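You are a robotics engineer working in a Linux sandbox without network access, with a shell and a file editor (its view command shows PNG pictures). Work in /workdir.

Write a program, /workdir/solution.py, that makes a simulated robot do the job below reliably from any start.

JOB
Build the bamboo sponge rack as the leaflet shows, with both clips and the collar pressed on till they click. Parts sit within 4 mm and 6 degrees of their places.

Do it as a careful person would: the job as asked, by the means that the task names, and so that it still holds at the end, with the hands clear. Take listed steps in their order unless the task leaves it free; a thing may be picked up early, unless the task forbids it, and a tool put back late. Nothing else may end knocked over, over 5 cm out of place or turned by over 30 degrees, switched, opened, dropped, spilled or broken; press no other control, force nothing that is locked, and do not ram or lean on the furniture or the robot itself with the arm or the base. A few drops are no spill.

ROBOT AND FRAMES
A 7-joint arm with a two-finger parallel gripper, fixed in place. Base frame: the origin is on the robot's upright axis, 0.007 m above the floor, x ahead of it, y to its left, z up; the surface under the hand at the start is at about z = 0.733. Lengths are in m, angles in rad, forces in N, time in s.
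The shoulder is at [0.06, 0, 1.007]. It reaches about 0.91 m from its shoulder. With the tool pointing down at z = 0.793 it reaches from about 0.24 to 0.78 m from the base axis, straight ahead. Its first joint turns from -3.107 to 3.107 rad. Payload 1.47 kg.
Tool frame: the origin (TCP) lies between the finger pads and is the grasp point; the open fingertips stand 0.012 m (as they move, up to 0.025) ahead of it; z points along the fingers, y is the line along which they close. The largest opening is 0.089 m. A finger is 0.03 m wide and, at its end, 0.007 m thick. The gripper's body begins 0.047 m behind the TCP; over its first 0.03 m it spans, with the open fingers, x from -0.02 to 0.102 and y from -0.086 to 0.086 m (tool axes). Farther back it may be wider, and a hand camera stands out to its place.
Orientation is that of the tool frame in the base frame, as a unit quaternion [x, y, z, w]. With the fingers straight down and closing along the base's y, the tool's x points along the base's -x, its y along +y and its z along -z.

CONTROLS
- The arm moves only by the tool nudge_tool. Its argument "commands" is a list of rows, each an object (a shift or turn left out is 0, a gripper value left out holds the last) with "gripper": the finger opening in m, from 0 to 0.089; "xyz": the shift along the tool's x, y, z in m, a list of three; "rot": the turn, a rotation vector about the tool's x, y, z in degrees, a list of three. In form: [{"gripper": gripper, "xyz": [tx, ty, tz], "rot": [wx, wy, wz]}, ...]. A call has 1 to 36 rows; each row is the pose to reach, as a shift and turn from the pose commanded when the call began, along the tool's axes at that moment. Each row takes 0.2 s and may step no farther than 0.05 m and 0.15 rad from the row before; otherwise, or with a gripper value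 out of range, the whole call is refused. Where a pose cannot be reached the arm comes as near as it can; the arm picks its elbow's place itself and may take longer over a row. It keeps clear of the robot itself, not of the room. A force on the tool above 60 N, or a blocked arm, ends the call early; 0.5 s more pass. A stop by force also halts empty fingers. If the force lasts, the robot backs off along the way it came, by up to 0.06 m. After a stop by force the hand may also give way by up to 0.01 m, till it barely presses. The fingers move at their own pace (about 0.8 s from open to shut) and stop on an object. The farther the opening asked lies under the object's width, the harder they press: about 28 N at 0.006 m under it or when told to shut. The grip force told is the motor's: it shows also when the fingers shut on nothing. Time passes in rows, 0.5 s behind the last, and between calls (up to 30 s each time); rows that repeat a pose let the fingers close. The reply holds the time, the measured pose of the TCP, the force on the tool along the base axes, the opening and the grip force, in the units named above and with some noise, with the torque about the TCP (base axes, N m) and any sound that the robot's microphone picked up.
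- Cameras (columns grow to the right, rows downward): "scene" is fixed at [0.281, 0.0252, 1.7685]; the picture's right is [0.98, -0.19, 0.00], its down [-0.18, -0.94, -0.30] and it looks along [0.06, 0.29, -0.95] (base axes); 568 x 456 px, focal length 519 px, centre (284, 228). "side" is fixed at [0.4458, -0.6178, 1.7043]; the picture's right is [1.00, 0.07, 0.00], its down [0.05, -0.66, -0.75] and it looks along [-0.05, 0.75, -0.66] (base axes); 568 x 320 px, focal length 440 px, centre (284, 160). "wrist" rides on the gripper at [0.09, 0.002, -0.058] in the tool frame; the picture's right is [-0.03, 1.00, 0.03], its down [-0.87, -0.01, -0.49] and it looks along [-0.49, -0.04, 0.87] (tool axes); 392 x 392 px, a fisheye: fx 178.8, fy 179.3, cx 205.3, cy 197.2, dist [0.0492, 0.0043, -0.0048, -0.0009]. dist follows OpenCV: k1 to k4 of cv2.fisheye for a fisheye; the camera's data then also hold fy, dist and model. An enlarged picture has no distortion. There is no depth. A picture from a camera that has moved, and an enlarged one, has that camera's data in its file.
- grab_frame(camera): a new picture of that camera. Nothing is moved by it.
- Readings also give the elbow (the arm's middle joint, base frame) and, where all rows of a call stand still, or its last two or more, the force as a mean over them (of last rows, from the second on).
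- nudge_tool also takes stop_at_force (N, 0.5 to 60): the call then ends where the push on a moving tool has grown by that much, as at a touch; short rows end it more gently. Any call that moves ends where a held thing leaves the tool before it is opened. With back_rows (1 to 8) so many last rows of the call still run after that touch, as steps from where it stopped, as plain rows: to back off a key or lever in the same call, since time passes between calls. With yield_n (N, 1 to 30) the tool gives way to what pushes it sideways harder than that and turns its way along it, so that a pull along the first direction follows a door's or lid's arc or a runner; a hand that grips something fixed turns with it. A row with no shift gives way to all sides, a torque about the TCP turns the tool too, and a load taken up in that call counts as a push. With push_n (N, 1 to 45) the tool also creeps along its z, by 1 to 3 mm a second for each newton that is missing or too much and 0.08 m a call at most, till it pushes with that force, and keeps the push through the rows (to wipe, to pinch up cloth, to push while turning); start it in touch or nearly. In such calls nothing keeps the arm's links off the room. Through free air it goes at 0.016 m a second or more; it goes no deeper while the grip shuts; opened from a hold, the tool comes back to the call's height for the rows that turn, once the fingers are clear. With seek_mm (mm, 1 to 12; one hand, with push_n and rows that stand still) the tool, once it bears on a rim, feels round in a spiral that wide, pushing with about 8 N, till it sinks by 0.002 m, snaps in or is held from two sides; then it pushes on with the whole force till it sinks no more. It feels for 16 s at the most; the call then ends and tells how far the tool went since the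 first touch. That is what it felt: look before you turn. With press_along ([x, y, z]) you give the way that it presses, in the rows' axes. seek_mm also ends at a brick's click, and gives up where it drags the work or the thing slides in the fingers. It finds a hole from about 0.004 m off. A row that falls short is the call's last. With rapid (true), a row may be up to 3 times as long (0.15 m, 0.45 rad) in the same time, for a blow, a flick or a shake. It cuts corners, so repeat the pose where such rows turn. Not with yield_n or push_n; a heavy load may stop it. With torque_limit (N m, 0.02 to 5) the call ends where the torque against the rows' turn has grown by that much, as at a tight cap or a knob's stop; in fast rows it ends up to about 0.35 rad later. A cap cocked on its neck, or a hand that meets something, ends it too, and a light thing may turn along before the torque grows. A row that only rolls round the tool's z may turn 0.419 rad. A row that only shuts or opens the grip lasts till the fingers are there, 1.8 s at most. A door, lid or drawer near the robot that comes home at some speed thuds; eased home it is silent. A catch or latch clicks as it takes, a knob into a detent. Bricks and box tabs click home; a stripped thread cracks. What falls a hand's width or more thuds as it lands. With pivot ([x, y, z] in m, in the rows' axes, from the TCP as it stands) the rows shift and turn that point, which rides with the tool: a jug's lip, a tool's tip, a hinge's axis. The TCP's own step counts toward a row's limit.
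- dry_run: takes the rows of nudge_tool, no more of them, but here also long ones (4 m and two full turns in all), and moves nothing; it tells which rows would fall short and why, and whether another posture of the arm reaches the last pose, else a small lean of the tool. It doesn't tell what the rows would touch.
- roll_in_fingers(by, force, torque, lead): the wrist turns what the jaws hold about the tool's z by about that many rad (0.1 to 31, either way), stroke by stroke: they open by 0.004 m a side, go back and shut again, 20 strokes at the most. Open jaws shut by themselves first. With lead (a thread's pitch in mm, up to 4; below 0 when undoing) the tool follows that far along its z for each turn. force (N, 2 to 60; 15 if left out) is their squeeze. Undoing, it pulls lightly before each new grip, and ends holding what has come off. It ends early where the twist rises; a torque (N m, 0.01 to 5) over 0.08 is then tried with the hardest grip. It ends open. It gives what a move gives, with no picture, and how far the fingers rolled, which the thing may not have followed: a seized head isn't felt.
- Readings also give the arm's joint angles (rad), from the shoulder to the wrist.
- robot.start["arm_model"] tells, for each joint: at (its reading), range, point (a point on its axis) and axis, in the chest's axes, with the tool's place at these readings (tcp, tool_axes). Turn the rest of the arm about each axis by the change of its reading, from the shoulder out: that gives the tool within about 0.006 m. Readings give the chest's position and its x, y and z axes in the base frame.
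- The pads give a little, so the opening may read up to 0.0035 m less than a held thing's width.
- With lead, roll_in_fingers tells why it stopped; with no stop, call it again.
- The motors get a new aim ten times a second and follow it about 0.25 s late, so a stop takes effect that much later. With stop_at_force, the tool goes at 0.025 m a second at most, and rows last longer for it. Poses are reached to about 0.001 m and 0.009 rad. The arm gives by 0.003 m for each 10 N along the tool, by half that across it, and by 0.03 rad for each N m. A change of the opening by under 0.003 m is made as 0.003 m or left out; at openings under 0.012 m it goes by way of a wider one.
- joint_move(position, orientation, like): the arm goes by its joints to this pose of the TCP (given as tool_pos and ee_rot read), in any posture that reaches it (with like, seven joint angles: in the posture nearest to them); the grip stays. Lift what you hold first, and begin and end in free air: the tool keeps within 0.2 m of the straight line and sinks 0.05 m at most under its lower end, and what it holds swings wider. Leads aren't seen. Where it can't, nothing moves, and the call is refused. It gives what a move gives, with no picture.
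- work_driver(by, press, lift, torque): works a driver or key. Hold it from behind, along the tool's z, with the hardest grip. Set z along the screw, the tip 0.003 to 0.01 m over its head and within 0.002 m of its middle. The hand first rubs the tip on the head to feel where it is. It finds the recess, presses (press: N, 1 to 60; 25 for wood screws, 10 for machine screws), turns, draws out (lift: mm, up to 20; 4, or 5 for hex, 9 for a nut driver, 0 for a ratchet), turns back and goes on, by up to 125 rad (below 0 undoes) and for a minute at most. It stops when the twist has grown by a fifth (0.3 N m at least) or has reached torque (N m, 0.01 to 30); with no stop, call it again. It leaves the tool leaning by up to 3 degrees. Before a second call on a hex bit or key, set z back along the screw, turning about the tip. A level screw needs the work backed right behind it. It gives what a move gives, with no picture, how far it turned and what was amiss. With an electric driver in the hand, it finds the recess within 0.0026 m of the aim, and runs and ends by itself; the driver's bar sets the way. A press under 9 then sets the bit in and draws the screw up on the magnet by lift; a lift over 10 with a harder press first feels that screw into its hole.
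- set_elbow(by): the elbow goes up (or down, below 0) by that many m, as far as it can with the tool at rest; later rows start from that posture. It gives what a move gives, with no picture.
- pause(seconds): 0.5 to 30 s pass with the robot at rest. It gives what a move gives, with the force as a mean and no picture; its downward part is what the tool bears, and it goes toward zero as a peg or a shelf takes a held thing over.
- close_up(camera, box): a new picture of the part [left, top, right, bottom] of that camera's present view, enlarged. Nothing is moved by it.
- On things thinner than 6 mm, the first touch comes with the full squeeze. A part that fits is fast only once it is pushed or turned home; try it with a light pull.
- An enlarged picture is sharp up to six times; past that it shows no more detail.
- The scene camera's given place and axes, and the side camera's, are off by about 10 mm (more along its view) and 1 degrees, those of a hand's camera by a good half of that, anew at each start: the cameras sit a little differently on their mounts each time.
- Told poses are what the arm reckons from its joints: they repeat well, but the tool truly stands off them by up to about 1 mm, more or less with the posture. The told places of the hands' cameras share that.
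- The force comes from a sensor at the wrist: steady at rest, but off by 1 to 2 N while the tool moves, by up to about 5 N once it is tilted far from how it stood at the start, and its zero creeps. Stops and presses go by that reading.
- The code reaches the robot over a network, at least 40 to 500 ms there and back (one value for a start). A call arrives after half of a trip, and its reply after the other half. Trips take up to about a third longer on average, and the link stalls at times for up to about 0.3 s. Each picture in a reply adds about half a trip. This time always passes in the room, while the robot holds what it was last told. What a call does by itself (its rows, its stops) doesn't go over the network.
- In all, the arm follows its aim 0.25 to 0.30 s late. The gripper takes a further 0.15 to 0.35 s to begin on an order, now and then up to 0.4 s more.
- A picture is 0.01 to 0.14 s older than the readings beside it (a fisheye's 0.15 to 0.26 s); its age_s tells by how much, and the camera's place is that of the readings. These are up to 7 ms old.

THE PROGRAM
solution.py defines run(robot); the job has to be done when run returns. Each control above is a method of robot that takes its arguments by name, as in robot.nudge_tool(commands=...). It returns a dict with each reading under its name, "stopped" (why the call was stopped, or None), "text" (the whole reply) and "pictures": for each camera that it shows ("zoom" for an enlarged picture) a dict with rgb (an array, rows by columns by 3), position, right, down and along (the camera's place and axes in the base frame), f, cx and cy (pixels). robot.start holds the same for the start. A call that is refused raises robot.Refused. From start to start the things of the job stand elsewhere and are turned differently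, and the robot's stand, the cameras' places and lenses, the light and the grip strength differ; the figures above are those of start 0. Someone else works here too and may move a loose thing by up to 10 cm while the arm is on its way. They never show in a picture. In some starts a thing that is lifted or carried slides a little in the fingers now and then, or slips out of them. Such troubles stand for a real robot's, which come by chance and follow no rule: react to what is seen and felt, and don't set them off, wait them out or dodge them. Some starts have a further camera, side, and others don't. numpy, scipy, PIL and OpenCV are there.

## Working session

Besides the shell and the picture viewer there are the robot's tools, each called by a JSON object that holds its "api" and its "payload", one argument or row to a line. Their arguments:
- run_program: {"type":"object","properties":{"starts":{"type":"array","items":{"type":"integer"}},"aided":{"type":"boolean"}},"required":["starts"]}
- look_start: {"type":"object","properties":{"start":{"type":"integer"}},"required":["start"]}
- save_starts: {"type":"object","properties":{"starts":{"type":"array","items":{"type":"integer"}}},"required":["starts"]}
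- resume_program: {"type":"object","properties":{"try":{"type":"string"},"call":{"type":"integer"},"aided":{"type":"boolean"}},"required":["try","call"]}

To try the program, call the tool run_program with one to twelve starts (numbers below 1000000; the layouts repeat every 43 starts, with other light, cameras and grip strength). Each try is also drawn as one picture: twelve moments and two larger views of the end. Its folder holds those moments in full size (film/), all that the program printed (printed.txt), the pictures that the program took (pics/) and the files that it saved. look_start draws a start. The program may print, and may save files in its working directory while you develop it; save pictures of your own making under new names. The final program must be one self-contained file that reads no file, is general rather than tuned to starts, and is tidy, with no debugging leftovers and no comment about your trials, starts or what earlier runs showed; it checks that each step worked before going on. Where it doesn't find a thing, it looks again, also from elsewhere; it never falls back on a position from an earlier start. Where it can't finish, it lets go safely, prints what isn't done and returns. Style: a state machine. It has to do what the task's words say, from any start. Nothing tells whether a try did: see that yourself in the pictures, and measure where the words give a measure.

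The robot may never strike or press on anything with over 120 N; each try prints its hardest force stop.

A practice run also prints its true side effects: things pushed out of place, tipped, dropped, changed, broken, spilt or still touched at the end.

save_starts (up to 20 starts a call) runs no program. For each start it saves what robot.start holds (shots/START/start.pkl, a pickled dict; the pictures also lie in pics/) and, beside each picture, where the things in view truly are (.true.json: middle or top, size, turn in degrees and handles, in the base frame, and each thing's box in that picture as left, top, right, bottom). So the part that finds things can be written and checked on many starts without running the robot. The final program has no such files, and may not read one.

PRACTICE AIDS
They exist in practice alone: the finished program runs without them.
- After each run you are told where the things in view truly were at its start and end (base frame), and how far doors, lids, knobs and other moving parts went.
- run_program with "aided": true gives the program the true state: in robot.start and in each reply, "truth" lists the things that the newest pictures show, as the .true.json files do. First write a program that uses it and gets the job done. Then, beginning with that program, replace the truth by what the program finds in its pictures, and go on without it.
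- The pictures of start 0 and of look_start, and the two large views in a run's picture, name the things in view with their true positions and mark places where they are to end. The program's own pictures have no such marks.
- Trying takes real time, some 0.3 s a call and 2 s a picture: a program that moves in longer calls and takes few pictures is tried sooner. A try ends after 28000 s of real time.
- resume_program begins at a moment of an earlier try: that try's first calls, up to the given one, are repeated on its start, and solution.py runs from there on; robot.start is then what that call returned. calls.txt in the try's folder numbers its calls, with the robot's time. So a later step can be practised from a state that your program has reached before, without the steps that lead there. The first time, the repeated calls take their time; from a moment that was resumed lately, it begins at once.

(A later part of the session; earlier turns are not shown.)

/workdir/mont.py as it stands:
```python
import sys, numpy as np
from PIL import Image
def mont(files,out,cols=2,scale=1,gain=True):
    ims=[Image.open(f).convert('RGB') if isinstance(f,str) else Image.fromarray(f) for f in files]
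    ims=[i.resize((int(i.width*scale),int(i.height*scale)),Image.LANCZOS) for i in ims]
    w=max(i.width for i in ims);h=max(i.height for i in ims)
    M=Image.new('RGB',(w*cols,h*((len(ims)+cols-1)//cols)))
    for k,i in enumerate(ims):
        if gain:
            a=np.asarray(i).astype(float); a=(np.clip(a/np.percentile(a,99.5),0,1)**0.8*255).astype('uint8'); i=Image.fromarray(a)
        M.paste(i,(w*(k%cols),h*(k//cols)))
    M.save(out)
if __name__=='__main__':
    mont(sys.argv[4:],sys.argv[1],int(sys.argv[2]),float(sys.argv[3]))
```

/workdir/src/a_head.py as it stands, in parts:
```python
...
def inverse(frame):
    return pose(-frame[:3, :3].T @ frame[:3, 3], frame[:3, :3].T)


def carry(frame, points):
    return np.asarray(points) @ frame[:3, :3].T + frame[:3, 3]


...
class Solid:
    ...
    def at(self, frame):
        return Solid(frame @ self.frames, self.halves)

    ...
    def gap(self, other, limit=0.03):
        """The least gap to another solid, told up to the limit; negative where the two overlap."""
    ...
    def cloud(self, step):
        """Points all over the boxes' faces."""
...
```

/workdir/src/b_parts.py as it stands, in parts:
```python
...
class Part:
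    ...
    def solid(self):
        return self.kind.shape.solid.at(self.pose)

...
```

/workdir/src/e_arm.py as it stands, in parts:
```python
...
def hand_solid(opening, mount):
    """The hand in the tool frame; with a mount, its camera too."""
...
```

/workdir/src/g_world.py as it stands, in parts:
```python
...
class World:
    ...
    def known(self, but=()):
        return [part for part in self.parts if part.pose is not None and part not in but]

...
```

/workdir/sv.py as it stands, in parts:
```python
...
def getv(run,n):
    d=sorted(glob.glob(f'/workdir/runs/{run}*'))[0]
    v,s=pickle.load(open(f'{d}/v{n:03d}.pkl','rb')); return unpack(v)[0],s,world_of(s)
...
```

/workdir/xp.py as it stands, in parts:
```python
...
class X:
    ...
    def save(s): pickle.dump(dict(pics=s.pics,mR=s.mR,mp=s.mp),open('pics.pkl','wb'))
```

```bash
cd /workdir && cat src/h_move.py src/i_grasp.py; cat dev_log.py lg.sh res.py
```

```text
# ----------------------------------------------------------------------------------------- routes

HEADROOM = 0.18     # above the board; no part stands as high
SAFE_GAP = 0.022


class Mover:
    """Takes the arm, and what it carries, from place to place clear of all that is known."""

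    def __init__(self, arm, world):
        self.arm, self.world = arm, world
        self.held, self.hold = None, None       # the part in the fingers, and its pose in the tool frame

    def load(self):
        """The hand and what it carries, in the tool frame."""
        carried = self.held.kind.shape.solid.at(self.hold) if self.held else NOTHING
        return Solid.union([hand_solid(self.arm.opening, self.arm.mount), carried])

    def _gaps(self, start, end, load, obstacles):
        """The gaps to the obstacles along a swing, and the tool's level distances from the swing's two ends."""
        tools, _, points = self.arm.kinematics.forward(np.linspace(start, end, 12 + int(12 * np.abs(end - start).max())))
        gaps = [Solid.union([load.at(tool), limb_solid(links)]).gap(obstacles) for tool, links in zip(tools, points)]
        return np.array(gaps), np.linalg.norm(tools[:, :2, 3] - tools[[0, -1], None, :2, 3], axis=2)

    def _raised(self, tool, joints, load, level, obstacles):
        """Stops over a pose from which the load clears a level: straight over it, then drawn toward the robot."""
        rise = max(0.0, level - load.at(tool).corners()[:, 2].min())
        inward = unit((self.arm.kinematics.shoulder - tool[:3, 3]) * (1, 1, 0))
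        stops = np.array([shifted(tool, rise * Z + way * inward) for way in (0, 0.03, 0.07, 0.12, 0.18)])
        for stop, posture, room in zip(stops, *self.arm.kinematics.follow(stops, joints)):
            if room > 0.01:
                gaps, ways = self._gaps(joints, posture, load, obstacles)
                if (gaps > np.minimum(gaps[0] - 2 * MM + 0.15 * ways[0], SAFE_GAP)).all():
                    yield stop, posture

    def _route(self, goal, joints, arriving):
        """Two stops on the way to the goal: over everything with an empty hand, as low as is clear with a part."""
        arm, world, leaving = self.arm, self.world, self.load()
        obstacles = world.solid(but=[self.held])
        low = (0.035, 0.055, 0.08, 0.12, 0.16) if self.held and len(world.known()) == len(world.parts) else ()
        for height in (*low, HEADROOM, HEADROOM + 0.05, HEADROOM + 0.11):
            stops = [itertools.islice(self._raised(*end, world.level + height, obstacles), 1 if height in low else 3)
                     for end in ((arm.aim, arm.joints, leaving), (goal, joints, arriving))]
            for first, second in itertools.product(*stops):
                gaps, ways = self._gaps(first[1], second[1], Solid.union([leaving, arriving]), obstacles)
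                if (gaps > np.minimum(0.01 + 0.15 * ways.min(0), SAFE_GAP)).all():
                    return first, second
        raise Trouble("there is no clear way for the arm")

    def travel(self, goal, joints=None, opening=None):
        """Goes to the goal; an empty hand can take a new opening on the way."""
        arm = self.arm
        if joints is None:
            (joints,), (room,) = arm.kinematics.solve(goal[None])
            if room < 0.01:
                raise Trouble("that is out of the arm's reach")
        first, second = self._route(goal, joints, self.load() if opening is None else hand_solid(opening, arm.mount))
        arm.swing(*first)
        if opening is not None:
            arm.grip(opening)
        arm.swing(*second)
        arm.swing(goal, joints)

    def view(self, point, span, yaws, leans=(25, 15, 35, 5, 45)):
        """Aims the wrist camera at a point from `span` away, at the first yaw and lean (degrees) in reach."""
        arm, world = self.arm, self.world
        goals = []
        for yaw, lean in itertools.product(yaws, leans):
            tool = pose(turn=world.rack[:3, :3] @ pointing_down(*np.radians([yaw, lean])))
            sight = (tool @ arm.mount)[:3, 2]
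            tool = shifted(tool, point - carry(tool @ arm.mount, span * Z))
            short = world.level + HEADROOM - self.load().at(tool).corners()[:, 2].min()
            goals.append(shifted(tool, max(0.0, short) * sight / sight[2]))
        for goal, joints, room in zip(goals, *arm.kinematics.solve(np.array(goals), swivels=(0.0,))):
            if room > 2 * JOINT_ROOM and arm.body(joints).gap(world.leaflet) > 0.025:
                self.travel(goal, joints)
                return True
        return False

    def stand_aside(self):
        """Takes the arm out of the scene camera's sight of the board."""
        arm, middle = self.arm, self.world.rack[:3, 3]
        shoulder = arm.kinematics.shoulder
        ahead = np.arctan2(*(middle - shoulder)[1::-1])
        area = carry(pose(middle, ahead * Z), list(itertools.product(np.linspace(-0.22, 0.22, 8),
                                                                     np.linspace(-0.52, 0.52, 18), [0])))
        goals = np.array([pose(carry(pose(shoulder, bearing * Z), (out, 0, 0.02)), pointing_down(bearing + side))
                          for bearing in ahead + np.radians([-75, -60, -45, 45, 60, 75])
                          for out in (0.3, 0.4) for side in (-QUARTER, QUARTER)])
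        postures, room = arm.kinematics.solve(goals, swivels=(0.0,))
        hidden = np.array([arm.body(joints).hides(area, np.array(arm.frames["scene"]["position"])).mean()
                           for joints in postures])
        costs = 10 * hidden + 0.1 * np.abs(postures - arm.joints).max(1) + 0.3 * postures[:, 0] ** 2
        for best in np.argsort(costs + 100 * (room < 2 * JOINT_ROOM))[:8]:
            with contextlib.suppress(Trouble):
                return self.travel(goals[best], postures[best])


# ----------------------------------------------------------------------------------------- grasps

HOVER = 0.055       # the hand looks at a part from this far over its grasp
STEEPEST = np.radians(62)
SHALLOW_BITES = (8 * MM, 3.5 * MM, 1 * MM)
PLAYS = (16 * MM, 10 * MM, 6 * MM)      # how much wider than a part the fingers open, the more the better

Pick = namedtuple("Pick", "cost tool width")
Plan = namedtuple("Plan", "cost part hold width opening release goal seat", defaults=[None] * 7)
Plan.__doc__ = "How to hold a part, the openings before the grasp and after the release, and the pose it is to get."
COST = operator.attrgetter("cost")


def way_out(tool):
    """The way up between the fingers."""
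    return unit(Z - tool[2, 1] * tool[:3, 1])


def lean_of(tools):
    return np.arccos(np.clip(-tools[..., 2, 2], -1, 1))


class Planner:
    """Chooses grasps that leave the hand room both where a part lies and where it is to go."""

    def __init__(self, arm, world):
        self.arm, self.world = arm, world
        self.hand = functools.cache(functools.partial(hand_solid, mount=arm.mount))
        self.column = Solid([pose(arm.kinematics.shoulder - 0.2 * Z)], [(0.12, 0.12, 0.32)])

    def _picks(self, part):
        """The tool's poses for taking the part, each as deep as the floor allows."""
        kind = part.kind
        for pinch, side, degrees in itertools.product(kind.pinches, (1, -1), range(-60, 61, 15)):
            across, lean = side * part.pose[:3, :3] @ pinch.axis, np.radians(degrees)
            up = unit(Z - across[2] * across)
            along = np.sin(lean) * np.cross(across, up) - np.cos(lean) * up
            if -along[2] < np.cos(STEEPEST):
                continue
            tool = pose(carry(part.pose, pinch.point) + (kind.bite - fingertip(pinch.width)) * along,
                        np.array([np.cross(across, along), across, along]).T)
            least = max(0.0, MM - self.hand(pinch.width).at(tool).gap(self.world.slabs)) / up[2]
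            blind = unit(part.pose[:3, :3] @ (pinch.point * (1, 1, 0))) @ tool[:3, 0] > 0.3
            full = kind.bite * np.cos(lean) + 0.015 * abs(np.sin(lean))
            for depth in [full - least] + [depth for depth in SHALLOW_BITES if depth < full - least - 1.5 * MM]:
                if depth > 0:
                    weak = (full - depth) / 0.01 + 3 * np.exp(-depth / 0.002)
                    cost = pinch.cost + 2 * lean_of(tool) ** 2 + weak + 2 * blind
                    yield Pick(cost, shifted(tool, (full - depth) * up), pinch.width)

    def _postures(self, tools, rise):
        """Postures for the poses, and their room there and `rise` above."""
        joints, room = self.arm.kinematics.solve(tools)
        return joints, np.minimum(room, self.arm.kinematics.follow(shifted(tools, rise * Z), joints, 6)[1])

    def _crowding(self, tool, joints, width, clutter):
        """The cost of what stands near the hand on its way to a pose, and the best opening for that way."""
        limbs = limb_solid(self.arm.kinematics.forward(joints[None])[2][0])
        if limbs.gap(clutter) < 0.01 or self.hand(width).at(tool).gap(self.column) < 0:
            return np.inf, width
        options = []
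        for rank, play in enumerate(PLAYS):
            hand = self.hand(width + play)
            gap = Solid.union([hand.at(shifted(tool, rise * way_out(tool))) for rise in (0, 0.03)]).gap(clutter, 0.007)
            clear = gap > MM and hand.at(tool).gap(self.world.slabs) > 0
            options.append((0.6 * rank + 3 * (1 - gap / 0.007) ** 2 if clear else np.inf, width + play))
            if options[-1][0] < 0.6 * (rank + 1):
                break
        return min(options)

    def plan(self, part, goals, seat=None):
        """The best way to bring the part to one of the goals, or None. After a failure it tries other grasps."""
        kind, clutter = part.kind, self.world.clutter(but=[part])
        picks = list(self._picks(part))
        if not picks or not goals:
            return None
        pick_tools = np.array([pick.tool for pick in picks])
        pick_joints, pick_room = self._postures(pick_tools, HOVER)
        tools = np.array(goals) @ (inverse(part.pose) @ pick_tools)[:, None]
        costs = np.array([[pick.cost] for pick in picks]) + (12 if kind.clicks else 4) * lean_of(tools) ** 2
        costs += np.random.default_rng(part.failures).uniform(0, 3 * part.failures, (len(picks), 1))
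        costs[(lean_of(tools) > STEEPEST) | (pick_room < JOINT_ROOM)[:, None]] = np.inf

        @functools.cache
        def at_pick(number):
            _, tool, width = picks[number]
            if self.hand(width + 4 * MM).at(tool).gap(part.solid, 0.004) < 0.8 * MM:
                return np.inf, width
            return self._crowding(tool, pick_joints[number], width, clutter)

        best = Plan(np.inf)
        order = np.argsort(costs, axis=None)[:np.isfinite(costs).sum()]
        while len(order) and costs.flat[order[0]] < best.cost:
            batch, order = np.unravel_index(order[:60], costs.shape), order[60:]
            for i, j, joints, room in zip(*batch, *self._postures(tools[batch], HOVER)):
                cost = costs[i, j] + 0.1 * np.abs(joints - pick_joints[i]).max()
                cost += abs(joints[2]) + abs(pick_joints[i, 2]) + 3 * max(0, 0.3 - min(room, pick_room[i]))
                if room > JOINT_ROOM and cost < best.cost and cost + at_pick(i)[0] < best.cost:
                    crowding, release = self._crowding(tools[i, j], joints, picks[i].width, clutter)
                    plan = Plan(cost + at_pick(i)[0] + crowding, part, inverse(pick_tools[i]) @ part.pose,
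                                picks[i].width, at_pick(i)[1], release, goals[j], seat)
                    best = min(best, plan, key=COST)
        return best if best.part else None

    def to_seat(self, part, seat):
        return self.plan(part, [self.world.rack @ seat.place @ like for like in part.kind.likes], seat)

    def free_places(self, part, turns):
        """Poses on bare spots of the board in easy reach, with the part turned from upright as given."""
        world, shape = self.world, part.kind.shape
        clutter = Solid.union([world.clutter(but=[part]), world.site])
        spots = [world.spot(x, y) for x in range(-360, 361, 30) for y in range(-115, 126, 30)]

        def merit(spot):
            room = Solid([pose(spot)], [(MM, MM, 0.2)]).gap(clutter, 0.07)
            return room - 0.2 * abs(np.linalg.norm((spot - self.arm.kinematics.shoulder)[:2]) - 0.48)

        places = []
        for spot in sorted(spots, key=merit, reverse=True)[:60]:
            if len(places) < 40 and all(np.linalg.norm((place[:3, 3] - spot)[:2]) > 0.05 for place in places):
                for attitude in itertools.chain(*[yawed(turn, range(0, 360, 30)) for turn in turns]):
                    place = shifted(attitude, spot - carry(attitude, shape.corners)[:, 2].min() * Z)
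                    on_board = np.abs(world.floor(carry(place, 1.2 * shape.corners)) - world.level).max() < MM
                    if on_board and shape.solid.at(place).gap(clutter) > 0.012:
                        places.append(place)
        return places

    def to_regrasp(self, part, seat):
        """A way to set the part down so that a second grasp can seat it, or None."""
        for turns in ([0 * X], part.kind.halfway):
            places = self.free_places(part, turns)
            for _ in range(5):
                plan = self.plan(part, places)
                if plan is None:
                    break
                with self.world.imagined():
                    part.pose = plan.goal
                    if self.to_seat(part, seat):
                        return plan
                places = [place for place in places if place is not plan.goal]
        return None

    def to_aside(self, part):
        """A way to set the part down elsewhere, upright if that can be, or None."""
        up = part.pose[2, :3] * (np.abs(part.pose[2, :3]) == np.abs(part.pose[2, :3]).max())
        places = self.free_places(part, [0 * X, turn_onto(up + 1e-6 * X, Z)])
        return self.plan(part, [place for place in places if distance(place, part.pose) > 0.08])

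    def to_fill(self, seat, parts):
        """The best next move toward filling the seat with one of the parts, or None."""
        for way in (self.to_seat, self.to_regrasp):
            plans = [plan for part in parts if part.kind is seat.kind and (plan := way(part, seat))]
            if plans:
                return min(plans, key=COST)
        return None

    def hemmed_in(self):
        """The parts that the growing rack would leave no room to take when their turn comes."""
        world, parts = self.world, []
        with world.imagined():
            for seat in world.open_seats():
                spare = [part for part in world.loose() if part.kind is seat.kind]
                if spare:
                    part = min(spare, key=lambda part: part.solid.gap(world.site, 0.12))
                    if part.solid.gap(world.site, 0.12) < 0.12 and not self.to_fill(seat, [part]):
                        parts.append(part)
                    world.fill(seat, part)
        return parts

    def next_move(self, seat):
        """What to do next: clear the base, fill the seat, or take away what lies close to its part."""
        world = self.world
        on_site = [part for part in world.loose() if part.solid.gap(world.site) < 0]
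        wanted = on_site or [part for part in world.loose() if part.kind is seat.kind]
        crowd = [other for other in world.loose()
                 if any(other is not part and other.solid.gap(part.solid, 0.04) < 0.04 for part in wanted)]
        return self.to_fill(seat, wanted) or next(filter(None, map(self.to_aside, on_site + crowd)), None)




# ---- dev hooks
import time, pickle, os
np.set_printoptions(precision=1, suppress=True, linewidth=170)
LOG = open('log.txt', 'w'); T0 = time.time(); J = [None]; N = [0]
def log(*a): print(*a, file=LOG, flush=True)
def rel(a, b):
    R = J[0].world.rack[:3, :3].T
    return f"{R @ (b[:3,3]-a[:3,3])*1e3}{np.degrees(R @ turn_of(b @ inverse(a)))}"
def pack(o):
    if isinstance(o, View): return dict(rgb=o.rgb, f=o.focal, cx=o.centre[0]+.5, cy=o.centre[1]+.5, camera=o.camera, blind=(o.blind.frames, o.blind.halves), tool=o.tool)
    if isinstance(o, (list, tuple)): return [pack(x) for x in o]
    if isinstance(o, dict): return {k: pack(x) for k, x in o.items()}
    return o
def snapshot():
    j = J[0]; w = j.world; ix = lambda L, x: L.index(x) if x in L else None
    return dict(rack=w.rack, scale=w.scale, poses=[p.pose for p in w.parts], seats=[ix(w.parts, s.part) for s in w.seats], leaflet=(w.leaflet.frames, w.leaflet.halves),
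                errors=j.arm.errors, held=ix(w.parts, j.mover.held), hold=j.mover.hold, opening=j.arm.opening, aim=j.arm.aim, joints=j.arm.joints, mount=j.arm.mount,
                plan=j.plan and tuple(j.plan._replace(part=ix(w.parts, j.plan.part), seat=ix(w.seats, j.plan.seat))))
def hook(cls, name, after=None, before=None):
    old = getattr(cls, name)
    def new(self, *a, **k):
        b = before(self, *a, **k) if before else None
        r = old(self, *a, **k)
        if after: after(self, r, b, *a, **k)
        return r
    setattr(cls, name, new)
def b_step(self, state):
    J[0] = self; log(f"== {state.name} real {time.time()-T0:.0f} sim {self.arm.reading['time_s']:.1f}")
    pickle.dump((state.name, snapshot()), open(f"state_{self.arm.reading['time_s']:07.1f}_{state.name}.pkl", 'wb')) if state.name in ('CHOOSE','SURVEY','INSERT','INSPECT') else None
def a_step(self, r, b, state):
    w = self.world
    if r is State.RECOVER: log('   TROUBLE')
    if state is State.SURVEY: log('   ' + '; '.join(f"{p.kind.name[-6:]} " + ('LOST' if p.pose is None else f"{(inverse(w.rack)@p.pose)[:3,3]*1e3}T{np.degrees(np.arccos(np.clip(p.pose[2,2],-1,1))):.0f}") for p in w.parts if p not in [s.part for s in w.seats]))
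    if r is State.APPROACH:
        p = self.plan; log(f"   PLAN {p.part.kind.name} seat {w.seats.index(p.seat) if p.seat else None} cost {p.cost:.1f} from {(inverse(w.rack)@p.part.pose)[:3,3]*1e3} to {(inverse(w.rack)@p.goal)[:3,3]*1e3} w {p.width*1e3:.0f} open {p.opening*1e3:.0f}/{p.release*1e3:.0f} lean {np.degrees([lean_of(T@inverse(p.hold)) for T in (p.part.pose,p.goal)])} tcp {inverse(p.hold)[:3,3]*1e3}")
hook(Job, 'step', a_step, b_step)
def a_look(self, r, b, name, *a, **k):
    if r and J[0]:
        N[0] += 1; pickle.dump((pack(r), snapshot()), open(f'v{N[0]:03d}.pkl', 'wb')); log(f'   view {N[0]} {name} {r[0].rgb.shape[:2]}')
hook(Arm, 'look', a_look)
def a_note(self, r, b, reply, steady):
    extra = [l for l in reply['text'].split('\n') if l.strip() and not l.startswith(('time_s','tool_pos','ee_rot','ft_','mean force','grip_w','finger_f','joint ang','elbow','chest','joints allow','stopped in row'))] + [(k, reply[k]) for k in reply if 'sound' in k]
    log(f"      t {reply['time_s']:.1f} at {(inverse(J[0].world.rack)@self.tool)[:3,3]*1e3} F {np.array(reply['ft_force'])} w {reply['grip_width']*1e3:.1f} {'STOP '+reply['stopped'].replace('the force on the tool changed by as much as was asked','touch').split(';')[0] if reply['stopped'] else ''} {str(extra or '')[:150]}")
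hook(Arm, '_note', a_note)
hook(World, 'recheck', lambda s, r, b, part, views: log(f"   recheck {part.kind.name} sure {r.sure:.2f} n {r.count} moved {rel(b, part.kind.nearest(r.pose,b))}"), lambda s, part, views: part.pose)
hook(World, 'locate', lambda s, r, b, seat, views, p: log(f"   locate sure {r.sure:.2f} n {r.count} off {rel(s.rack@seat.place, r.pose)}" + (f" part-seat {rel(seat.kind.nearest(r.pose,p.pose), p.pose)}" if p.pose is not None else '')))
hook(World, '_follow_up', lambda s, r, b, part, *a: log(f"   follow {part.kind.name} sure {r.sure:.2f} n {r.count} at {(inverse(s.rack)@r.pose)[:3,3]*1e3} up {r.pose[2,:3]} real {time.time()-T0:.0f}"))
hook(World, 'verify', lambda s, r, b, seat, views: log(f"   verify {seat.kind.name} sure {r.sure:.2f} n {r.count} off {rel(b, seat.kind.nearest(r.pose,b))}"), lambda s, seat, views: seat.part.pose)
LAST = []
hook(World, 'refit', lambda s, r, b, *a, **k: LAST.append(r))
hook(Job, 'see_hold', lambda s, r, b, views: log(f"   hold sure {[round(f.sure,2) for f in LAST]} n {LAST[-1].count} change {(s.mover.hold@inverse(b))[:3,3]*1e3}{np.degrees(turn_of(s.mover.hold@inverse(b)))}"), lambda s, views: (LAST.clear(), s.mover.hold)[1])
hook(Job, 'sits', lambda s, r, b, *a, **k: log(f"   sits {r} sure {LAST[-1].sure:.2f}"))
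_run = run
def run(robot):
    if os.path.exists('/workdir/resume.pkl') and robot.start['time_s'] > 1:
        name, s = pickle.load(open('/workdir/resume.pkl', 'rb')); j = J[0] = Job(robot); w = World(s['rack'], s['scale']); j.adopt(w)
        j.arm.errors, j.arm.aim, j.arm.mount, j.oriented = s['errors'], s['aim'], s['mount'], True; w.leaflet = Solid(*s['leaflet']); j.adopt(w)
        get = lambda L, i: None if i is None else L[i]
        for p, q, P, i in zip(w.parts, w.seats, s['poses'], s['seats']): p.pose, q.part = P, get(w.parts, i)
        j.mover.held, j.mover.hold = get(w.parts, s['held']), s['hold']
        if s['plan']: p = Plan(*s['plan']); j.plan = p._replace(part=get(w.parts, p.part), seat=get(w.seats, p.seat))
        state = State[name]
    else:
        j = J[0] = Job(robot); state = State.ORIENT
    while state is not State.DONE and not os.path.exists('/workdir/STOP') and j.troubles < int(open('/workdir/MAXTROUBLE').read()):
        state = j.step(state)
    print('real', round(time.time()-T0), 'troubles', j.troubles, 'open', len(j.world.open_seats()))
#!/bin/bash
# short log: lg.sh RUN [from-pattern]
sed -n "/${2:-== CHOOSE}/,\$p" $(ls -d runs/$1* | head -1)/log.txt | awk '/^      t/ && !/STOP|\[.*\[.*\[/ {next} /^== (CHOOSE|APPROACH|GRASP|CARRY|RELEASE)/ {next} /^   view/ {v=$2; next} /^   (locate|recheck)/ {print "v" v $0; next} {print}' | sed 's/  */ /g; s/\[ /[/g; s/ \]/]/g' | cut -c1-${3:-170}
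import sys,glob,shutil,re
d=sorted(glob.glob(f'runs/{sys.argv[1]}*'))[0]
S=sorted(glob.glob(d+'/state_*.pkl'))
if len(sys.argv)<3: print(' '.join(s.split('state_')[1][:-4].lstrip('0') for s in S)); sys.exit()
f=[s for s in S if sys.argv[2] in s.split('state_')[1]][0]; shutil.copy(f,'resume.pkl'); t=float(f.split('state_')[1].split('_')[0])
L=open(d+'/calls.txt').read().split('\n')
for l in L:
    m=re.search(r'([\d.]+) ?s',l)
    if m and abs(float(m.group(1))-t)<2: print(l[:110])
```

```bash
cd /workdir && ls runs | tail -8; sed 's/  */ /g' runs/017_start1/log.txt | cut -c1-190 | head -120; python3 res.py 017
```

```text
011_start59
011_start8
012_start0
013_start0
014_start1
015_start1
016_start1
017_start1
== INSERT real 2 sim 413.8
 view 1 wrist (392, 392)
 hold sure [0.62] n 87 change [-0.9 -0.3 0.5][ 0.1 0.2 -0.1]
 locate sure 0.48 n 288 off [0.1 1.2 0.2][-0.3 -0. 0.3] part-seat [-1. 0.1 31.8][ 0.5 -0.3 0. ]
 t 417.1 at [-122.2 58. 179.8] F [-0.3 -0.2 -0.8] w 45.2 
 view 2 wrist (392, 392)
 hold sure [0.66] n 86 change [-0.3 -0.3 0.1][ 0.1 0.3 -0.1]
 locate sure 0.47 n 513 off [0. 1.3 0.2][-0.3 -0.1 0.3] part-seat [-0.1 1.2 12. ][ 0. -0.1 0.1]
 t 419.1 at [-122.3 57.3 177.9] F [-0.4 -0.1 -0.7] w 45.2 
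 t 421.9 at [-122.8 57.9 169.2] F [-1.3 -1.3 4.1] w 45.2 
 view 3 wrist (392, 392)
 hold sure [0.65] n 86 change [ 0. 0.1 -0.1][-0. 0.4 -0.1]
 locate sure 0.47 n 703 off [-0. 1.3 0.1][-0.2 -0.1 0.3] part-seat [-0. 0.9 1.7][ 0.1 -0.5 0.1]
 t 424.1 at [-122.6 58. 169.1] F [-2. -1.6 9.4] w 45.2 
 t 425.8 at [-123.1 57.7 169. ] F [-0.8 -1. 12.3] w 45.2 
 t 427.6 at [-122.8 57.7 168.8] F [-1.4 -1.5 17.3] w 45.2 
 t 429.3 at [-122. 57.3 168. ] F [-0.8 -1.4 20.7] w 45.2 ['heard: snap']
 t 431.3 at [-121.9 57.8 168.1] F [-0.7 -1.1 4.2] w 45.2 
== RELEASE real 33 sim 431.3
 t 432.7 at [-121.9 57.7 168.1] F [-0.9 -0.6 -0.1] w 45.2 
 t 434.6 at [-121.9 57.7 168.1] F [-0.3 0. -0.4] w 60.8 
 t 437.0 at [-121.9 58.2 223.4] F [-0.4 -0.1 -0.6] w 60.8 
== CHECK real 38 sim 437.0
 view 4 wrist (392, 392)
 locate sure 0.50 n 675 off [0. 1.3 0.2][-0.3 -0.1 0.3] part-seat [ 0.6 -0.1 0.9][ 0.2 -0.8 0.2]
 sits True sure 0.82
== CHOOSE real 39 sim 437.0
 PLAN rail clip seat 8 cost 1.5 from [ 92.2 124.5 7.2] to [ 40.8 56.8 148.6] w 45 open 61/61 lean [15. 15.1] tcp [-4.8 0. 20.5]
== APPROACH real 39 sim 437.0
 t 439.1 at [-121.9 58.2 223.3] F [-0.5 -0.2 -0.7] w 60.8 
 t 444.0 at [ 97.1 123.4 203.6] F [ 0.2 -0.3 -0.4] w 60.8 
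 t 445.2 at [ 97. 123.6 82.2] F [ 0. 0.4 -0.6] w 60.8 
 t 446.4 at [ 97. 123.9 82.8] F [ 0.1 -0.1 -0.4] w 60.8 
 view 5 scene (456, 568)
 view 6 wrist (392, 392)
 recheck brush holder sure 0.68 n 184 moved [ 0.1 -0.1 -0.7][-0.1 0.3 -0. ]
 recheck scourer holder sure 0.77 n 177 moved [ 0.3 0.5 -1.1][0.2 0.1 0. ]
 view 7 wrist (392, 392)
 recheck rail clip sure 0.81 n 103 moved [ 0.3 -0.6 0.4][0.1 0.2 0.3]
== GRASP real 45 sim 446.4
 t 448.9 at [ 97.1 123.3 72.5] F [ 0. -0.2 -0.8] w 60.8 
 t 452.6 at [ 97.2 123.3 37. ] F [0.1 0. 0. ] w 60.8 STOP stopped in row 15: touch 
 t 453.9 at [ 97.1 123.3 37.1] F [-0.1 -0.1 0.4] w 60.8 
 t 455.3 at [ 97. 123.1 38.1] F [-0.1 -0.4 -0.5] w 60.8 
 TROUBLE
== RECOVER real 52 sim 455.3
 t 457.8 at [ 97.2 123.3 68.2] F [ 0.1 -0.1 -0.9] w 60.8 
== SURVEY real 53 sim 457.8
 t 460.0 at [ 97.3 123.4 203.5] F [-0.1 -0.1 -0.7] w 60.8 
 t 463.1 at [ 255.6 -342.2 281.3] F [-0.3 -0.3 -0.6] w 60.8 
 t 464.4 at [ 255.5 -341.2 281.3] F [-0.5 -0.2 -0.5] w 60.8 
 view 8 scene (839, 1704)
 t 470.4 at [-310.1 -21.7 268.8] F [ 0. -0.2 -0.6] w 60.8 
 t 471.7 at [-309.5 -21.7 268.8] F [-0.3 -0.3 -0.9] w 60.8 
 view 9 wrist (770, 784)
 t 475.8 at [-11.1 -22.2 268.6] F [-0.2 0. -0.8] w 60.8 
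 t 477.0 at [-11. -22.3 268.6] F [-0.3 0. -0.6] w 60.8 
 view 10 wrist (770, 784)
 t 480.3 at [268.9 -21.9 268.4] F [-0.1 0. -0.4] w 60.8 
 t 481.5 at [268.4 -21.9 268.8] F [-0.2 -0.1 -0.5] w 60.8 
 view 11 wrist (770, 784)
 recheck brush holder sure 0.75 n 439 moved [-0.3 0.1 0.6][ 0.2 -0.4 0. ]
 recheck scourer holder sure 0.78 n 315 moved [-0.6 -0.5 1.1][-0.2 -0. -0. ]
 recheck brush collar sure 0.75 n 373 moved [-0.1 0. -0.2][-0. -0. -0.]
 recheck rail clip sure 0.67 n 360 moved [-0.5 0.6 -0.5][-0.1 -0.2 -0.2]
 verify end panel sure 0.59 n 511 off [-0.3 0.2 0.3][-0.3 0.4 0.1]
 verify end panel sure 0.66 n 415 off [ 0.1 0.1 -0.1][-0.5 0.1 -0.1]
 verify slat sure 0.70 n 427 off [-0.5 -0.1 -0.3][-0.4 0.3 -0. ]
 verify slat sure 0.72 n 482 off [-0.4 0.2 -0.4][ 0.1 0.3 -0. ]
 verify slat sure 0.75 n 473 off [-0.4 0.4 -0.4][ 0.1 0.3 -0.1]
 verify slat sure 0.76 n 455 off [-0.1 -0.2 -0.2][-0.1 0.2 -0.2]
 verify cloth rail sure 0.66 n 319 off [-1. 1.2 -4.4][-0. -0.5 -0.1]
 verify rail clip sure 0.62 n 223 off [-0.7 0.6 -0.1][0.4 0.2 0.3]
 holder [309.2 126. 46. ]T0; holder [345.7 33.4 20.8]T0; collar [321.8 -84.4 9.7]T0; l clip [ 92. 124.5 7.2]T0; h rail [-42.2 58. 129.7]T1
== CHOOSE real 72 sim 481.5
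 PLAN cloth rail seat 6 cost 0.1 from [-42.2 58. 129.7] to [-41.2 56.8 133.2] w 12 open 28/28 lean [0. 0.5] tcp [ 0.2 -0. 17.9]
== APPROACH real 72 sim 481.5
 t 487.6 at [269.7 -22.9 268.8] F [-0.2 -0.1 -0.5] w 27.6 
 t 491.3 at [-42.2 58.5 204.7] F [-0.1 -0.2 -0.4] w 27.6 
 t 492.3 at [-42.2 58.1 202.4] F [-0.3 -0.3 -0.4] w 27.6 
 t 493.5 at [-42.2 58.2 202.7] F [-0.4 -0.2 -0.5] w 27.6 
 view 12 scene (456, 568)
 recheck brush holder sure 0.84 n 222 moved [ 0.7 0.4 -0.8][0.3 0.1 0. ]
 recheck scourer holder sure 0.78 n 178 moved [ 0.6 0.5 -1.1][0.1 0.1 0. ]
 view 13 wrist (784, 332)
 recheck cloth rail sure 0.63 n 143 moved [-0.3 -0.2 0.5][-0. 0.3 0.1]
 locate sure 0.53 n 410 off [ 0.3 1. -0.3][-0.3 -0.2 -0.1] part-seat [-1.6 -0.1 -1.5][0. 0.1 0. ]
 sits True sure 0.62
== CHECK real 80 sim 493.5
 view 14 wrist (784, 331)
 locate sure 0.52 n 824 off [ 0.2 1. -0.3][-0.3 -0.2 -0.1] part-seat [-1.6 -0.1 -0.6][0. 0.4 0. ]
 sits True sure 0.61
== CHOOSE real 81 sim 493.5
 PLAN rail clip seat 8 cost 2.4 from [ 92. 124.5 7.2] to [ 40.8 56.8 148.6] w 45 open 61/61 lean [15. 15.1] tcp [-4.8 -0. 20.5]
== APPROACH real 81 sim 493.5
 t 496.5 at [-42.3 58.4 205. ] F [-0.3 -0.2 -0.5] w 27.6 
 t 498.6 at [-42.2 58.3 204.7] F [-0.3 -0.2 -0.6] w 60.8 
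 t 500.0 at [ 96.2 123.5 204.1] F [-0.3 -0.3 -0.8] w 60.8 
 t 501.3 at [ 96.9 123.8 83.4] F [ 0.1 -0.2 -0.4] w 60.8 
 t 502.5 at [ 96.8 123.8 83. ] F [-0.2 -0.3 -0.6] w 60.8 
 view 15 scene (456, 568)
 recheck brush holder sure 0.71 n 147 moved [-0.3 -0.3 0.1][-0.3 0.3 0. ]
 recheck scourer holder sure 0.78 n 178 moved [ 0. -0. -0.][ 0. -0. -0.]
 view 16 wrist (392, 392)
 recheck rail clip sure 0.86 n 103 moved [1.3 0.1 0.5][0.1 0.1 0.4]
== GRASP real 85 sim 502.5
 t 504.6 at [ 97.6 123.6 72.5] F [ 0.1 -0.2 -0.6] w 60.8 
 t 508.7 at [ 98. 124. 28.8] F [ 1.9 1. -0.5] w 60.3 
 t 510.9 at [ 98. 123.9 28.7] F [ 0. -0.9 0.7] w 45.2 
 t 513.5 at [ 97.9 123.5 58.3] F [-0.2 -0.4 -0.9] w 45.2 
== CARRY real 96 sim 513.5
 t 514.9 at [ 98. 123.9 188. ] F [ 0. -0.1 -0.8] w 45.2 
 t 516.4 at [ 45.3 56.7 201.9] F [ 0.1 -0.3 -0.5] w 45.2 
== INSERT real 100 sim 516.4
 t 517.6 at [ 45.3 56.7 201.9] F [ 0.1 -0.1 -0.8] w 45.2 
 view 17 wrist (392, 392)
 hold sure [0.63] n 93 change [-1. 0.5 1. ][ 0.1 0.6 -0.2]
 locate sure 0.51 n 252 off [0.9 0.8 0.2][-0.3 0.1 0.1] part-seat [-1.9 -0.6 32. ][ 0.6 -0.7 -0.2]
 t 520.1 at [ 47.6 58.1 181.9] F [-0.3 -0.5 -0.6] w 45.2 
 view 18 wrist (392, 392)
413.8_INSERT 437.0_CHOOSE 457.8_SURVEY 481.5_CHOOSE 493.5_CHOOSE 516.4_INSERT 543.0_CHOOSE
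```

```bash
cd /workdir && sed 's/  */ /g' runs/017_start1/log.txt | cut -c1-190 | sed -n 121,160p; ls runs/017_start1 runs/017_start1/film | head -60; cat sv.py off.py; python3 sv.py 017 500 6 7 16
```

```text
 hold sure [0.64] n 87 change [-0. 0.2 -0.1][ 0.1 0.5 -0. ]
 locate sure 0.50 n 440 off [ 0.6 0.8 -0.2][-0.2 0. 0.1] part-seat [ 0.4 0.5 12.1][ 0.1 -0.6 -0.1]
 t 522.0 at [ 47.8 58.1 179.8] F [ 0.1 -0.3 -0.7] w 45.2 
 t 524.6 at [ 47.9 58.9 171.9] F [-1.1 -1.2 0.2] w 45.2 STOP stopped in row 9: touch 
 t 525.8 at [ 48. 59. 172.] F [-1. -0.9 -0.1] w 45.2 
 view 19 wrist (392, 392)
 hold sure [0.67] n 87 change [-0. 0. -0.1][0.1 0.2 0. ]
 locate sure 0.45 n 587 off [1. 0.8 0.2][-0.2 0.1 0. ] part-seat [0.4 1.1 2.3][ 0. -0.4 -0. ]
 t 528.0 at [ 48.4 58.3 171.8] F [-1.5 -1.4 4. ] w 45.2 
 t 529.8 at [ 48.6 58.5 171.7] F [-2.3 -2.2 9.7] w 45.2 
 t 531.6 at [ 48.8 57.5 171.5] F [-1.4 -1.7 13.5] w 45.2 
 t 533.3 at [ 49.2 57.3 171.3] F [-1.2 -1.1 18.6] w 45.2 
 t 535.2 at [ 49.1 57. 170.7] F [-0.9 0.4 21.1] w 45.2 ['heard: snap']
 t 537.4 at [ 48. 58.3 171.1] F [-0.7 -1.7 -2.4] w 45.2 
== RELEASE real 137 sim 537.4
 t 538.7 at [ 47.7 58.3 171.1] F [-1.3 -0.8 -1.2] w 45.2 
 t 540.6 at [ 47.8 58.3 171.1] F [-0.2 -0.3 -0.8] w 61.6 ['heard: pop']
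 t 543.0 at [ 47.7 58.6 225.7] F [-0.2 -0.4 -0.5] w 61.6 
== CHECK real 143 sim 543.0
 view 20 wrist (392, 392)
 locate sure 0.47 n 631 off [1.7 0.7 0.9][-0.1 0.2 -0. ] part-seat [-0.5 -0.2 1.7][ 0. -1.7 0.4]
 sits True sure 0.75
== CHOOSE real 144 sim 543.0
 PLAN scourer holder seat 9 cost 0.1 from [346.3 34. 19.6] to [108.5 -41.5 33.8] w 48 open 64/64 lean [0.3 0.1] tcp [-0. 0. 18.6]
== APPROACH real 144 sim 543.0
 t 545.3 at [ 47.6 58.5 225.5] F [-0.3 -0.4 -0.5] w 64.5 
 t 549.7 at [346.1 33.4 199.9] F [-0.4 -0.3 -0.4] w 64.5 
 t 551.0 at [346. 33.9 92.8] F [-0.6 -0.4 -0.9] w 64.5 
 t 552.2 at [346. 34.1 93. ] F [-0.4 -0.3 -0.6] w 64.5 
 view 21 scene (456, 568)
 view 22 wrist (392, 392)
 recheck brush holder sure 0.55 n 303 moved [ 0.4 0.1 -0.4][ 0.3 -0.1 -0. ]
 view 23 wrist (392, 392)
 follow scourer holder sure 0.00 n 173 at [343. 36.3 24.7] up [-0.1 0. 1. ] real 151
 recheck scourer holder sure 0.00 n 173 moved [-3.2 2.4 5. ][-6.8 -0.4 -0. ]
 TROUBLE
runs/017_start1:
calls.txt
film
film.png
log.txt
pics
printed.txt
solution.py
state_00413.8_INSERT.pkl
state_00437.0_CHOOSE.pkl
state_00457.8_SURVEY.pkl
state_00481.5_CHOOSE.pkl
state_00493.5_CHOOSE.pkl
state_00516.4_INSERT.pkl
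state_00543.0_CHOOSE.pkl
v001.pkl
v002.pkl
v003.pkl
v004.pkl
v005.pkl
v006.pkl
v007.pkl
v008.pkl
v009.pkl
v010.pkl
v011.pkl
v012.pkl
v013.pkl
v014.pkl
v015.pkl
v016.pkl
v017.pkl
v018.pkl
v019.pkl
v020.pkl
v021.pkl
v022.pkl
v023.pkl

runs/017_start1/film:
00_413s.png
01_414s.png
02_414s.png
03_437s.png
04_460s.png
05_460s.png
06_488s.png
07_488s.png
08_513s.png
09_541s.png
10_541s.png
11_553s.png
"""sv.py RUN n n n : overlays of logged views (the world as it stood at the NEXT view)"""
from off import *
def world_of(s):
    w=World(s['rack'],s['scale']); w.leaflet=Solid(*s['leaflet'])
    for p,q,P,i in zip(w.parts,w.seats,s['poses'],s['seats']): p.pose,q.part=P,None if i is None else w.parts[i]
    return w
def getv(run,n):
    d=sorted(glob.glob(f'/workdir/runs/{run}*'))[0]
    v,s=pickle.load(open(f'{d}/v{n:03d}.pkl','rb')); return unpack(v)[0],s,world_of(s)
if __name__=='__main__':
    ims=[]; size=int(sys.argv[2])
    for n in map(int,sys.argv[3:]):
        v,s,w=getv(sys.argv[1],n)
        try: _,s2,w=getv(sys.argv[1],n+1)
        except Exception: s2=s
        if s['held'] is not None and v.tool is not None: w.parts[s['held']].pose=v.tool@(s2['hold'] if s2['held']==s['held'] else s['hold'])
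        ims.append(draw(v,[(w.base,w.rack,2)]+[(p.kind.shape,p.pose,int(p not in w.loose())) for p in w.known()],size/max(v.rgb.shape),w.screen()))
    mont(ims,'/tmp/m.png',min(len(ims),1600//size),1,False)
"""offline helpers: loads the current src and recorded data"""
import glob,pickle,time,sys,json
for _f in sorted(glob.glob('/workdir/src/*.py')): exec(compile(open(_f).read(),_f,'exec'))
from mont import mont
np.set_printoptions(precision=2,suppress=True,linewidth=170)
def unpack(o):
    if isinstance(o,dict) and 'rgb' in o and 'blind' in o:
        v=View(o,o['camera'],Solid(*o['blind'])); v.tool=o.get('tool'); v.opening=o.get('opening'); return v
    if isinstance(o,dict): return {k:unpack(x) for k,x in o.items()}
    if isinstance(o,list): return [unpack(x) for x in o]
    return o
def load(path): return unpack(pickle.load(open(path,'rb')))
def draw(view,items,k=2,screen=NOTHING,colours=[(255,0,255),(0,255,0),(255,255,0),(0,255,255)]):
    im=cv2.resize(view.rgb,None,fx=k,fy=k,interpolation=cv2.INTER_CUBIC).astype(float); im=(np.clip(im/np.percentile(im,99),0,1)**.7*255).astype('uint8')
    for n,(sh,T,*c) in enumerate(items):
        p,t,_=sh.edges_from(carry(np.linalg.inv(T),view.eye)); p=carry(T,p); p=p[carry(inverse(view.camera),p)[:,2]>.01]; p=p[~Solid.union([view.blind,screen]).hides(p,view.eye)]
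        d=2 if k>=2 else 1
        for u in view.project(p):
            u=np.round((u+.5)*k-d/2).astype(int)
            if (u>=0).all(): im[u[1]:u[1]+d,u[0]:u[0]+d]=colours[c[0] if c else 0]
    return im
import tab
RUNS=sorted(glob.glob('/workdir/runs/01[0-2]_start*/data.pkl'))
def number(path): return int(path.split('start')[1].split('/')[0])
def things(n):
    T={}
    for i in (n%43,n%43+43):
        L=tab.truth(i)[1]; z=[t for t in L if t['name']=='end panel'][0]['centre'][2]
        for t in L: T.setdefault((t['name'],round(t['centre'][0],2),round(t['centre'][1],2)),t)
    return list(T.values())
```

View /tmp/m.png

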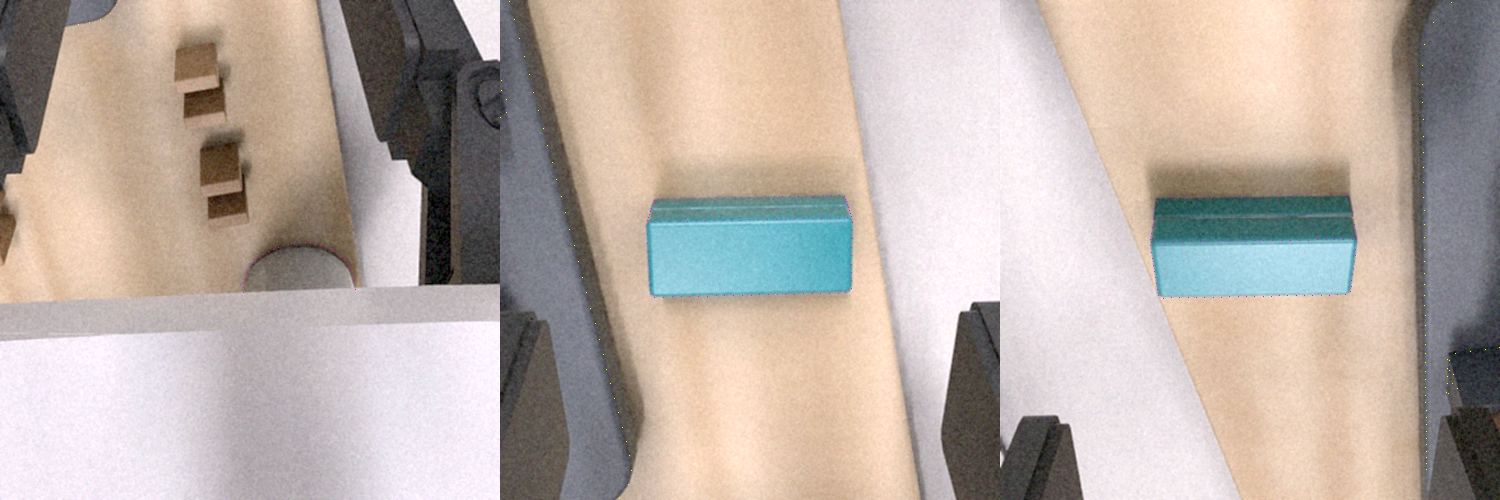

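```bash
cd /workdir && cat > t13.py <<'E'
from sv import *
for n,z in ((7,37.0),(16,28.8)):
    v,s,w=getv('017',n)
    T=s['aim'].copy(); p=(inverse(w.rack)@T)[:3,3]; T[2,3]+= z*1e-3-p[2]
    print('tool axes in rack',(inverse(w.rack)@T)[:3,:3].T, (inverse(w.rack)@T)[:3,3]*1e3)
    H=hand_solid(0.0608,s['mount']).at(T)
    for i in range(len(H.frames)):
        g=[(round(H[i].gap(p.solid,0.05)*1e3,1),p.kind.name) for p in w.known()]+[(round(H[i].gap(w.ridges,.05)*1e3,1),'ridges'),(round(H[i].gap(w.slabs[0],.05)*1e3,1),'base'),(round(H[i].gap(w.leaflet,.05)*1e3,1),'leaflet')]
        print(i,(inverse(T)@H.frames[i])[:3,3]*1e3,H.halves[i]*1e3,sorted(g)[:2])
    for p in w.known():
        c=carry(inverse(T),p.solid.cloud(0.003))*1e3
        if p.kind.name in('end panel','cloth rail'):
            k=np.argsort(np.hypot(c[:,0],c[:,1]))[:1]; print(p.kind.name,c[k])
E
python3 t13.py; python3 -c "
from mont import mont
from PIL import Image
import numpy as np
im=Image.open('runs/017_start1/film/08_513s.png'); print(im.size); im.save('/tmp/m.png')"
```

```text
tool axes in rack [[-0.95  0.17  0.26]
 [ 0.18  0.98 -0.  ]
 [-0.25  0.05 -0.97]] [ 96.83 123.71  37.  ]
0 [  0.  -0. -62.] [22. 45. 15.] [(29.2, 'cloth rail'), (34.2, 'end panel')]
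1 [  -0.    -0.  -113.5] [39.  53.  36.5] [(12.3, 'cloth rail'), (24.3, 'end panel')]
2 [ -52.5   -0.  -117.5] [13.5 22.  27.5] [(50.0, 'base'), (50.0, 'brush collar')]
3 [   0.   -0. -220.] [47. 47. 70.] [(50.0, 'base'), (50.0, 'brush collar')]
4 [  0.   -34.    12.67] [16.   3.6  8. ] [(1.9, 'base'), (8.1, 'rail clip')]
5 [  0.   -36.15  -6.33] [16.    5.75 11.  ] [(10.1, 'ridges'), (15.1, 'base')]
6 [  0.   -40.4  -21.33] [16. 10.  4.] [(25.3, 'ridges'), (31.4, 'end panel')]
7 [ -0.   -47.4  -30.33] [16. 17.  5.] [(30.9, 'end panel'), (33.1, 'ridges')]
8 [  0.   -51.4  -67.67] [16.   21.   32.33] [(30.3, 'cloth rail'), (32.0, 'end panel')]
9 [ 0.   34.   12.67] [16.   3.6  8. ] [(8.2, 'rail clip'), (47.3, 'leaflet')]
10 [ 0.   36.15 -6.33] [16.    5.75 11.  ] [(15.9, 'rail clip'), (50.0, 'base')]
11 [  0.    40.4  -21.33] [16. 10.  4.] [(37.9, 'rail clip'), (48.9, 'leaflet')]
12 [  0.    47.4  -30.33] [16. 17.  5.] [(45.6, 'leaflet'), (45.9, 'rail clip')]
13 [ -0.    51.4  -67.67] [16.   21.   32.33] [(43.4, 'leaflet'), (50.0, 'base')]
14 [ 93.48  -1.06 -72.63] [20. 14. 25.] [(42.2, 'end panel'), (50.0, 'base')]
15 [  67.74   -0.53 -109.81] [28.74  7.47 20.19] [(49.1, 'end panel'), (50.0, 'base')]
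end panel [[190.02 -86.38  75.3 ]]
end panel [[ 34.14 -57.    33.51]]
cloth rail [[ 49.43 -64.72 -83.85]]
tool axes in rack [[ 0.95 -0.17 -0.26]
 [-0.18 -0.98  0.  ]
 [-0.25  0.05 -0.97]] [ 96.63 123.68  28.8 ]
0 [  0.  -0. -62.] [22. 45. 15.] [(31.0, 'cloth rail'), (34.1, 'end panel')]
1 [   0.    -0.  -113.5] [39.  53.  36.5] [(14.0, 'cloth rail'), (24.1, 'end panel')]
2 [ -52.5   -0.  -117.5] [13.5 22.  27.5] [(35.0, 'end panel'), (42.6, 'cloth rail')]
3 [   0.   -0. -220.] [47. 47. 70.] [(46.4, 'end panel'), (49.1, 'cloth rail')]
4 [  0.   -34.    12.67] [16.   3.6  8. ] [(8.2, 'rail clip'), (45.4, 'leaflet')]
5 [  0.   -36.15  -6.33] [16.    5.75 11.  ] [(8.2, 'rail clip'), (47.1, 'leaflet')]
6 [  0.   -40.4  -21.33] [16. 10.  4.] [(30.0, 'rail clip'), (42.6, 'leaflet')]
7 [  0.   -47.4  -30.33] [16. 17.  5.] [(38.0, 'rail clip'), (41.6, 'leaflet')]
8 [  0.   -51.4  -67.67] [16.   21.   32.33] [(39.4, 'leaflet'), (48.0, 'rail clip')]
9 [-0.   34.   12.67] [16.   3.6  8. ] [(1.5, 'base'), (8.1, 'rail clip')]
10 [-0.   36.15 -6.33] [16.    5.75 11.  ] [(6.9, 'base'), (8.1, 'rail clip')]
11 [ -0.    40.4  -21.33] [16. 10.  4.] [(17.1, 'ridges'), (28.1, 'base')]
12 [ -0.    47.4  -30.33] [16. 17.  5.] [(24.9, 'ridges'), (30.8, 'end panel')]
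13 [ -0.    51.4  -67.67] [16.   21.   32.33] [(32.0, 'end panel'), (32.1, 'cloth rail')]
14 [ 93.48  -1.06 -72.63] [20. 14. 25.] [(30.9, 'ridges'), (49.0, 'base')]
15 [  67.74   -0.53 -109.81] [28.74  7.47 20.19] [(50.0, 'base'), (50.0, 'brush collar')]
end panel [[-192.12   85.92   67.38]]
end panel [[-36.18  56.86  25.58]]
cloth rail [[-51.23  64.62 -90.85]]
(640, 400)
```

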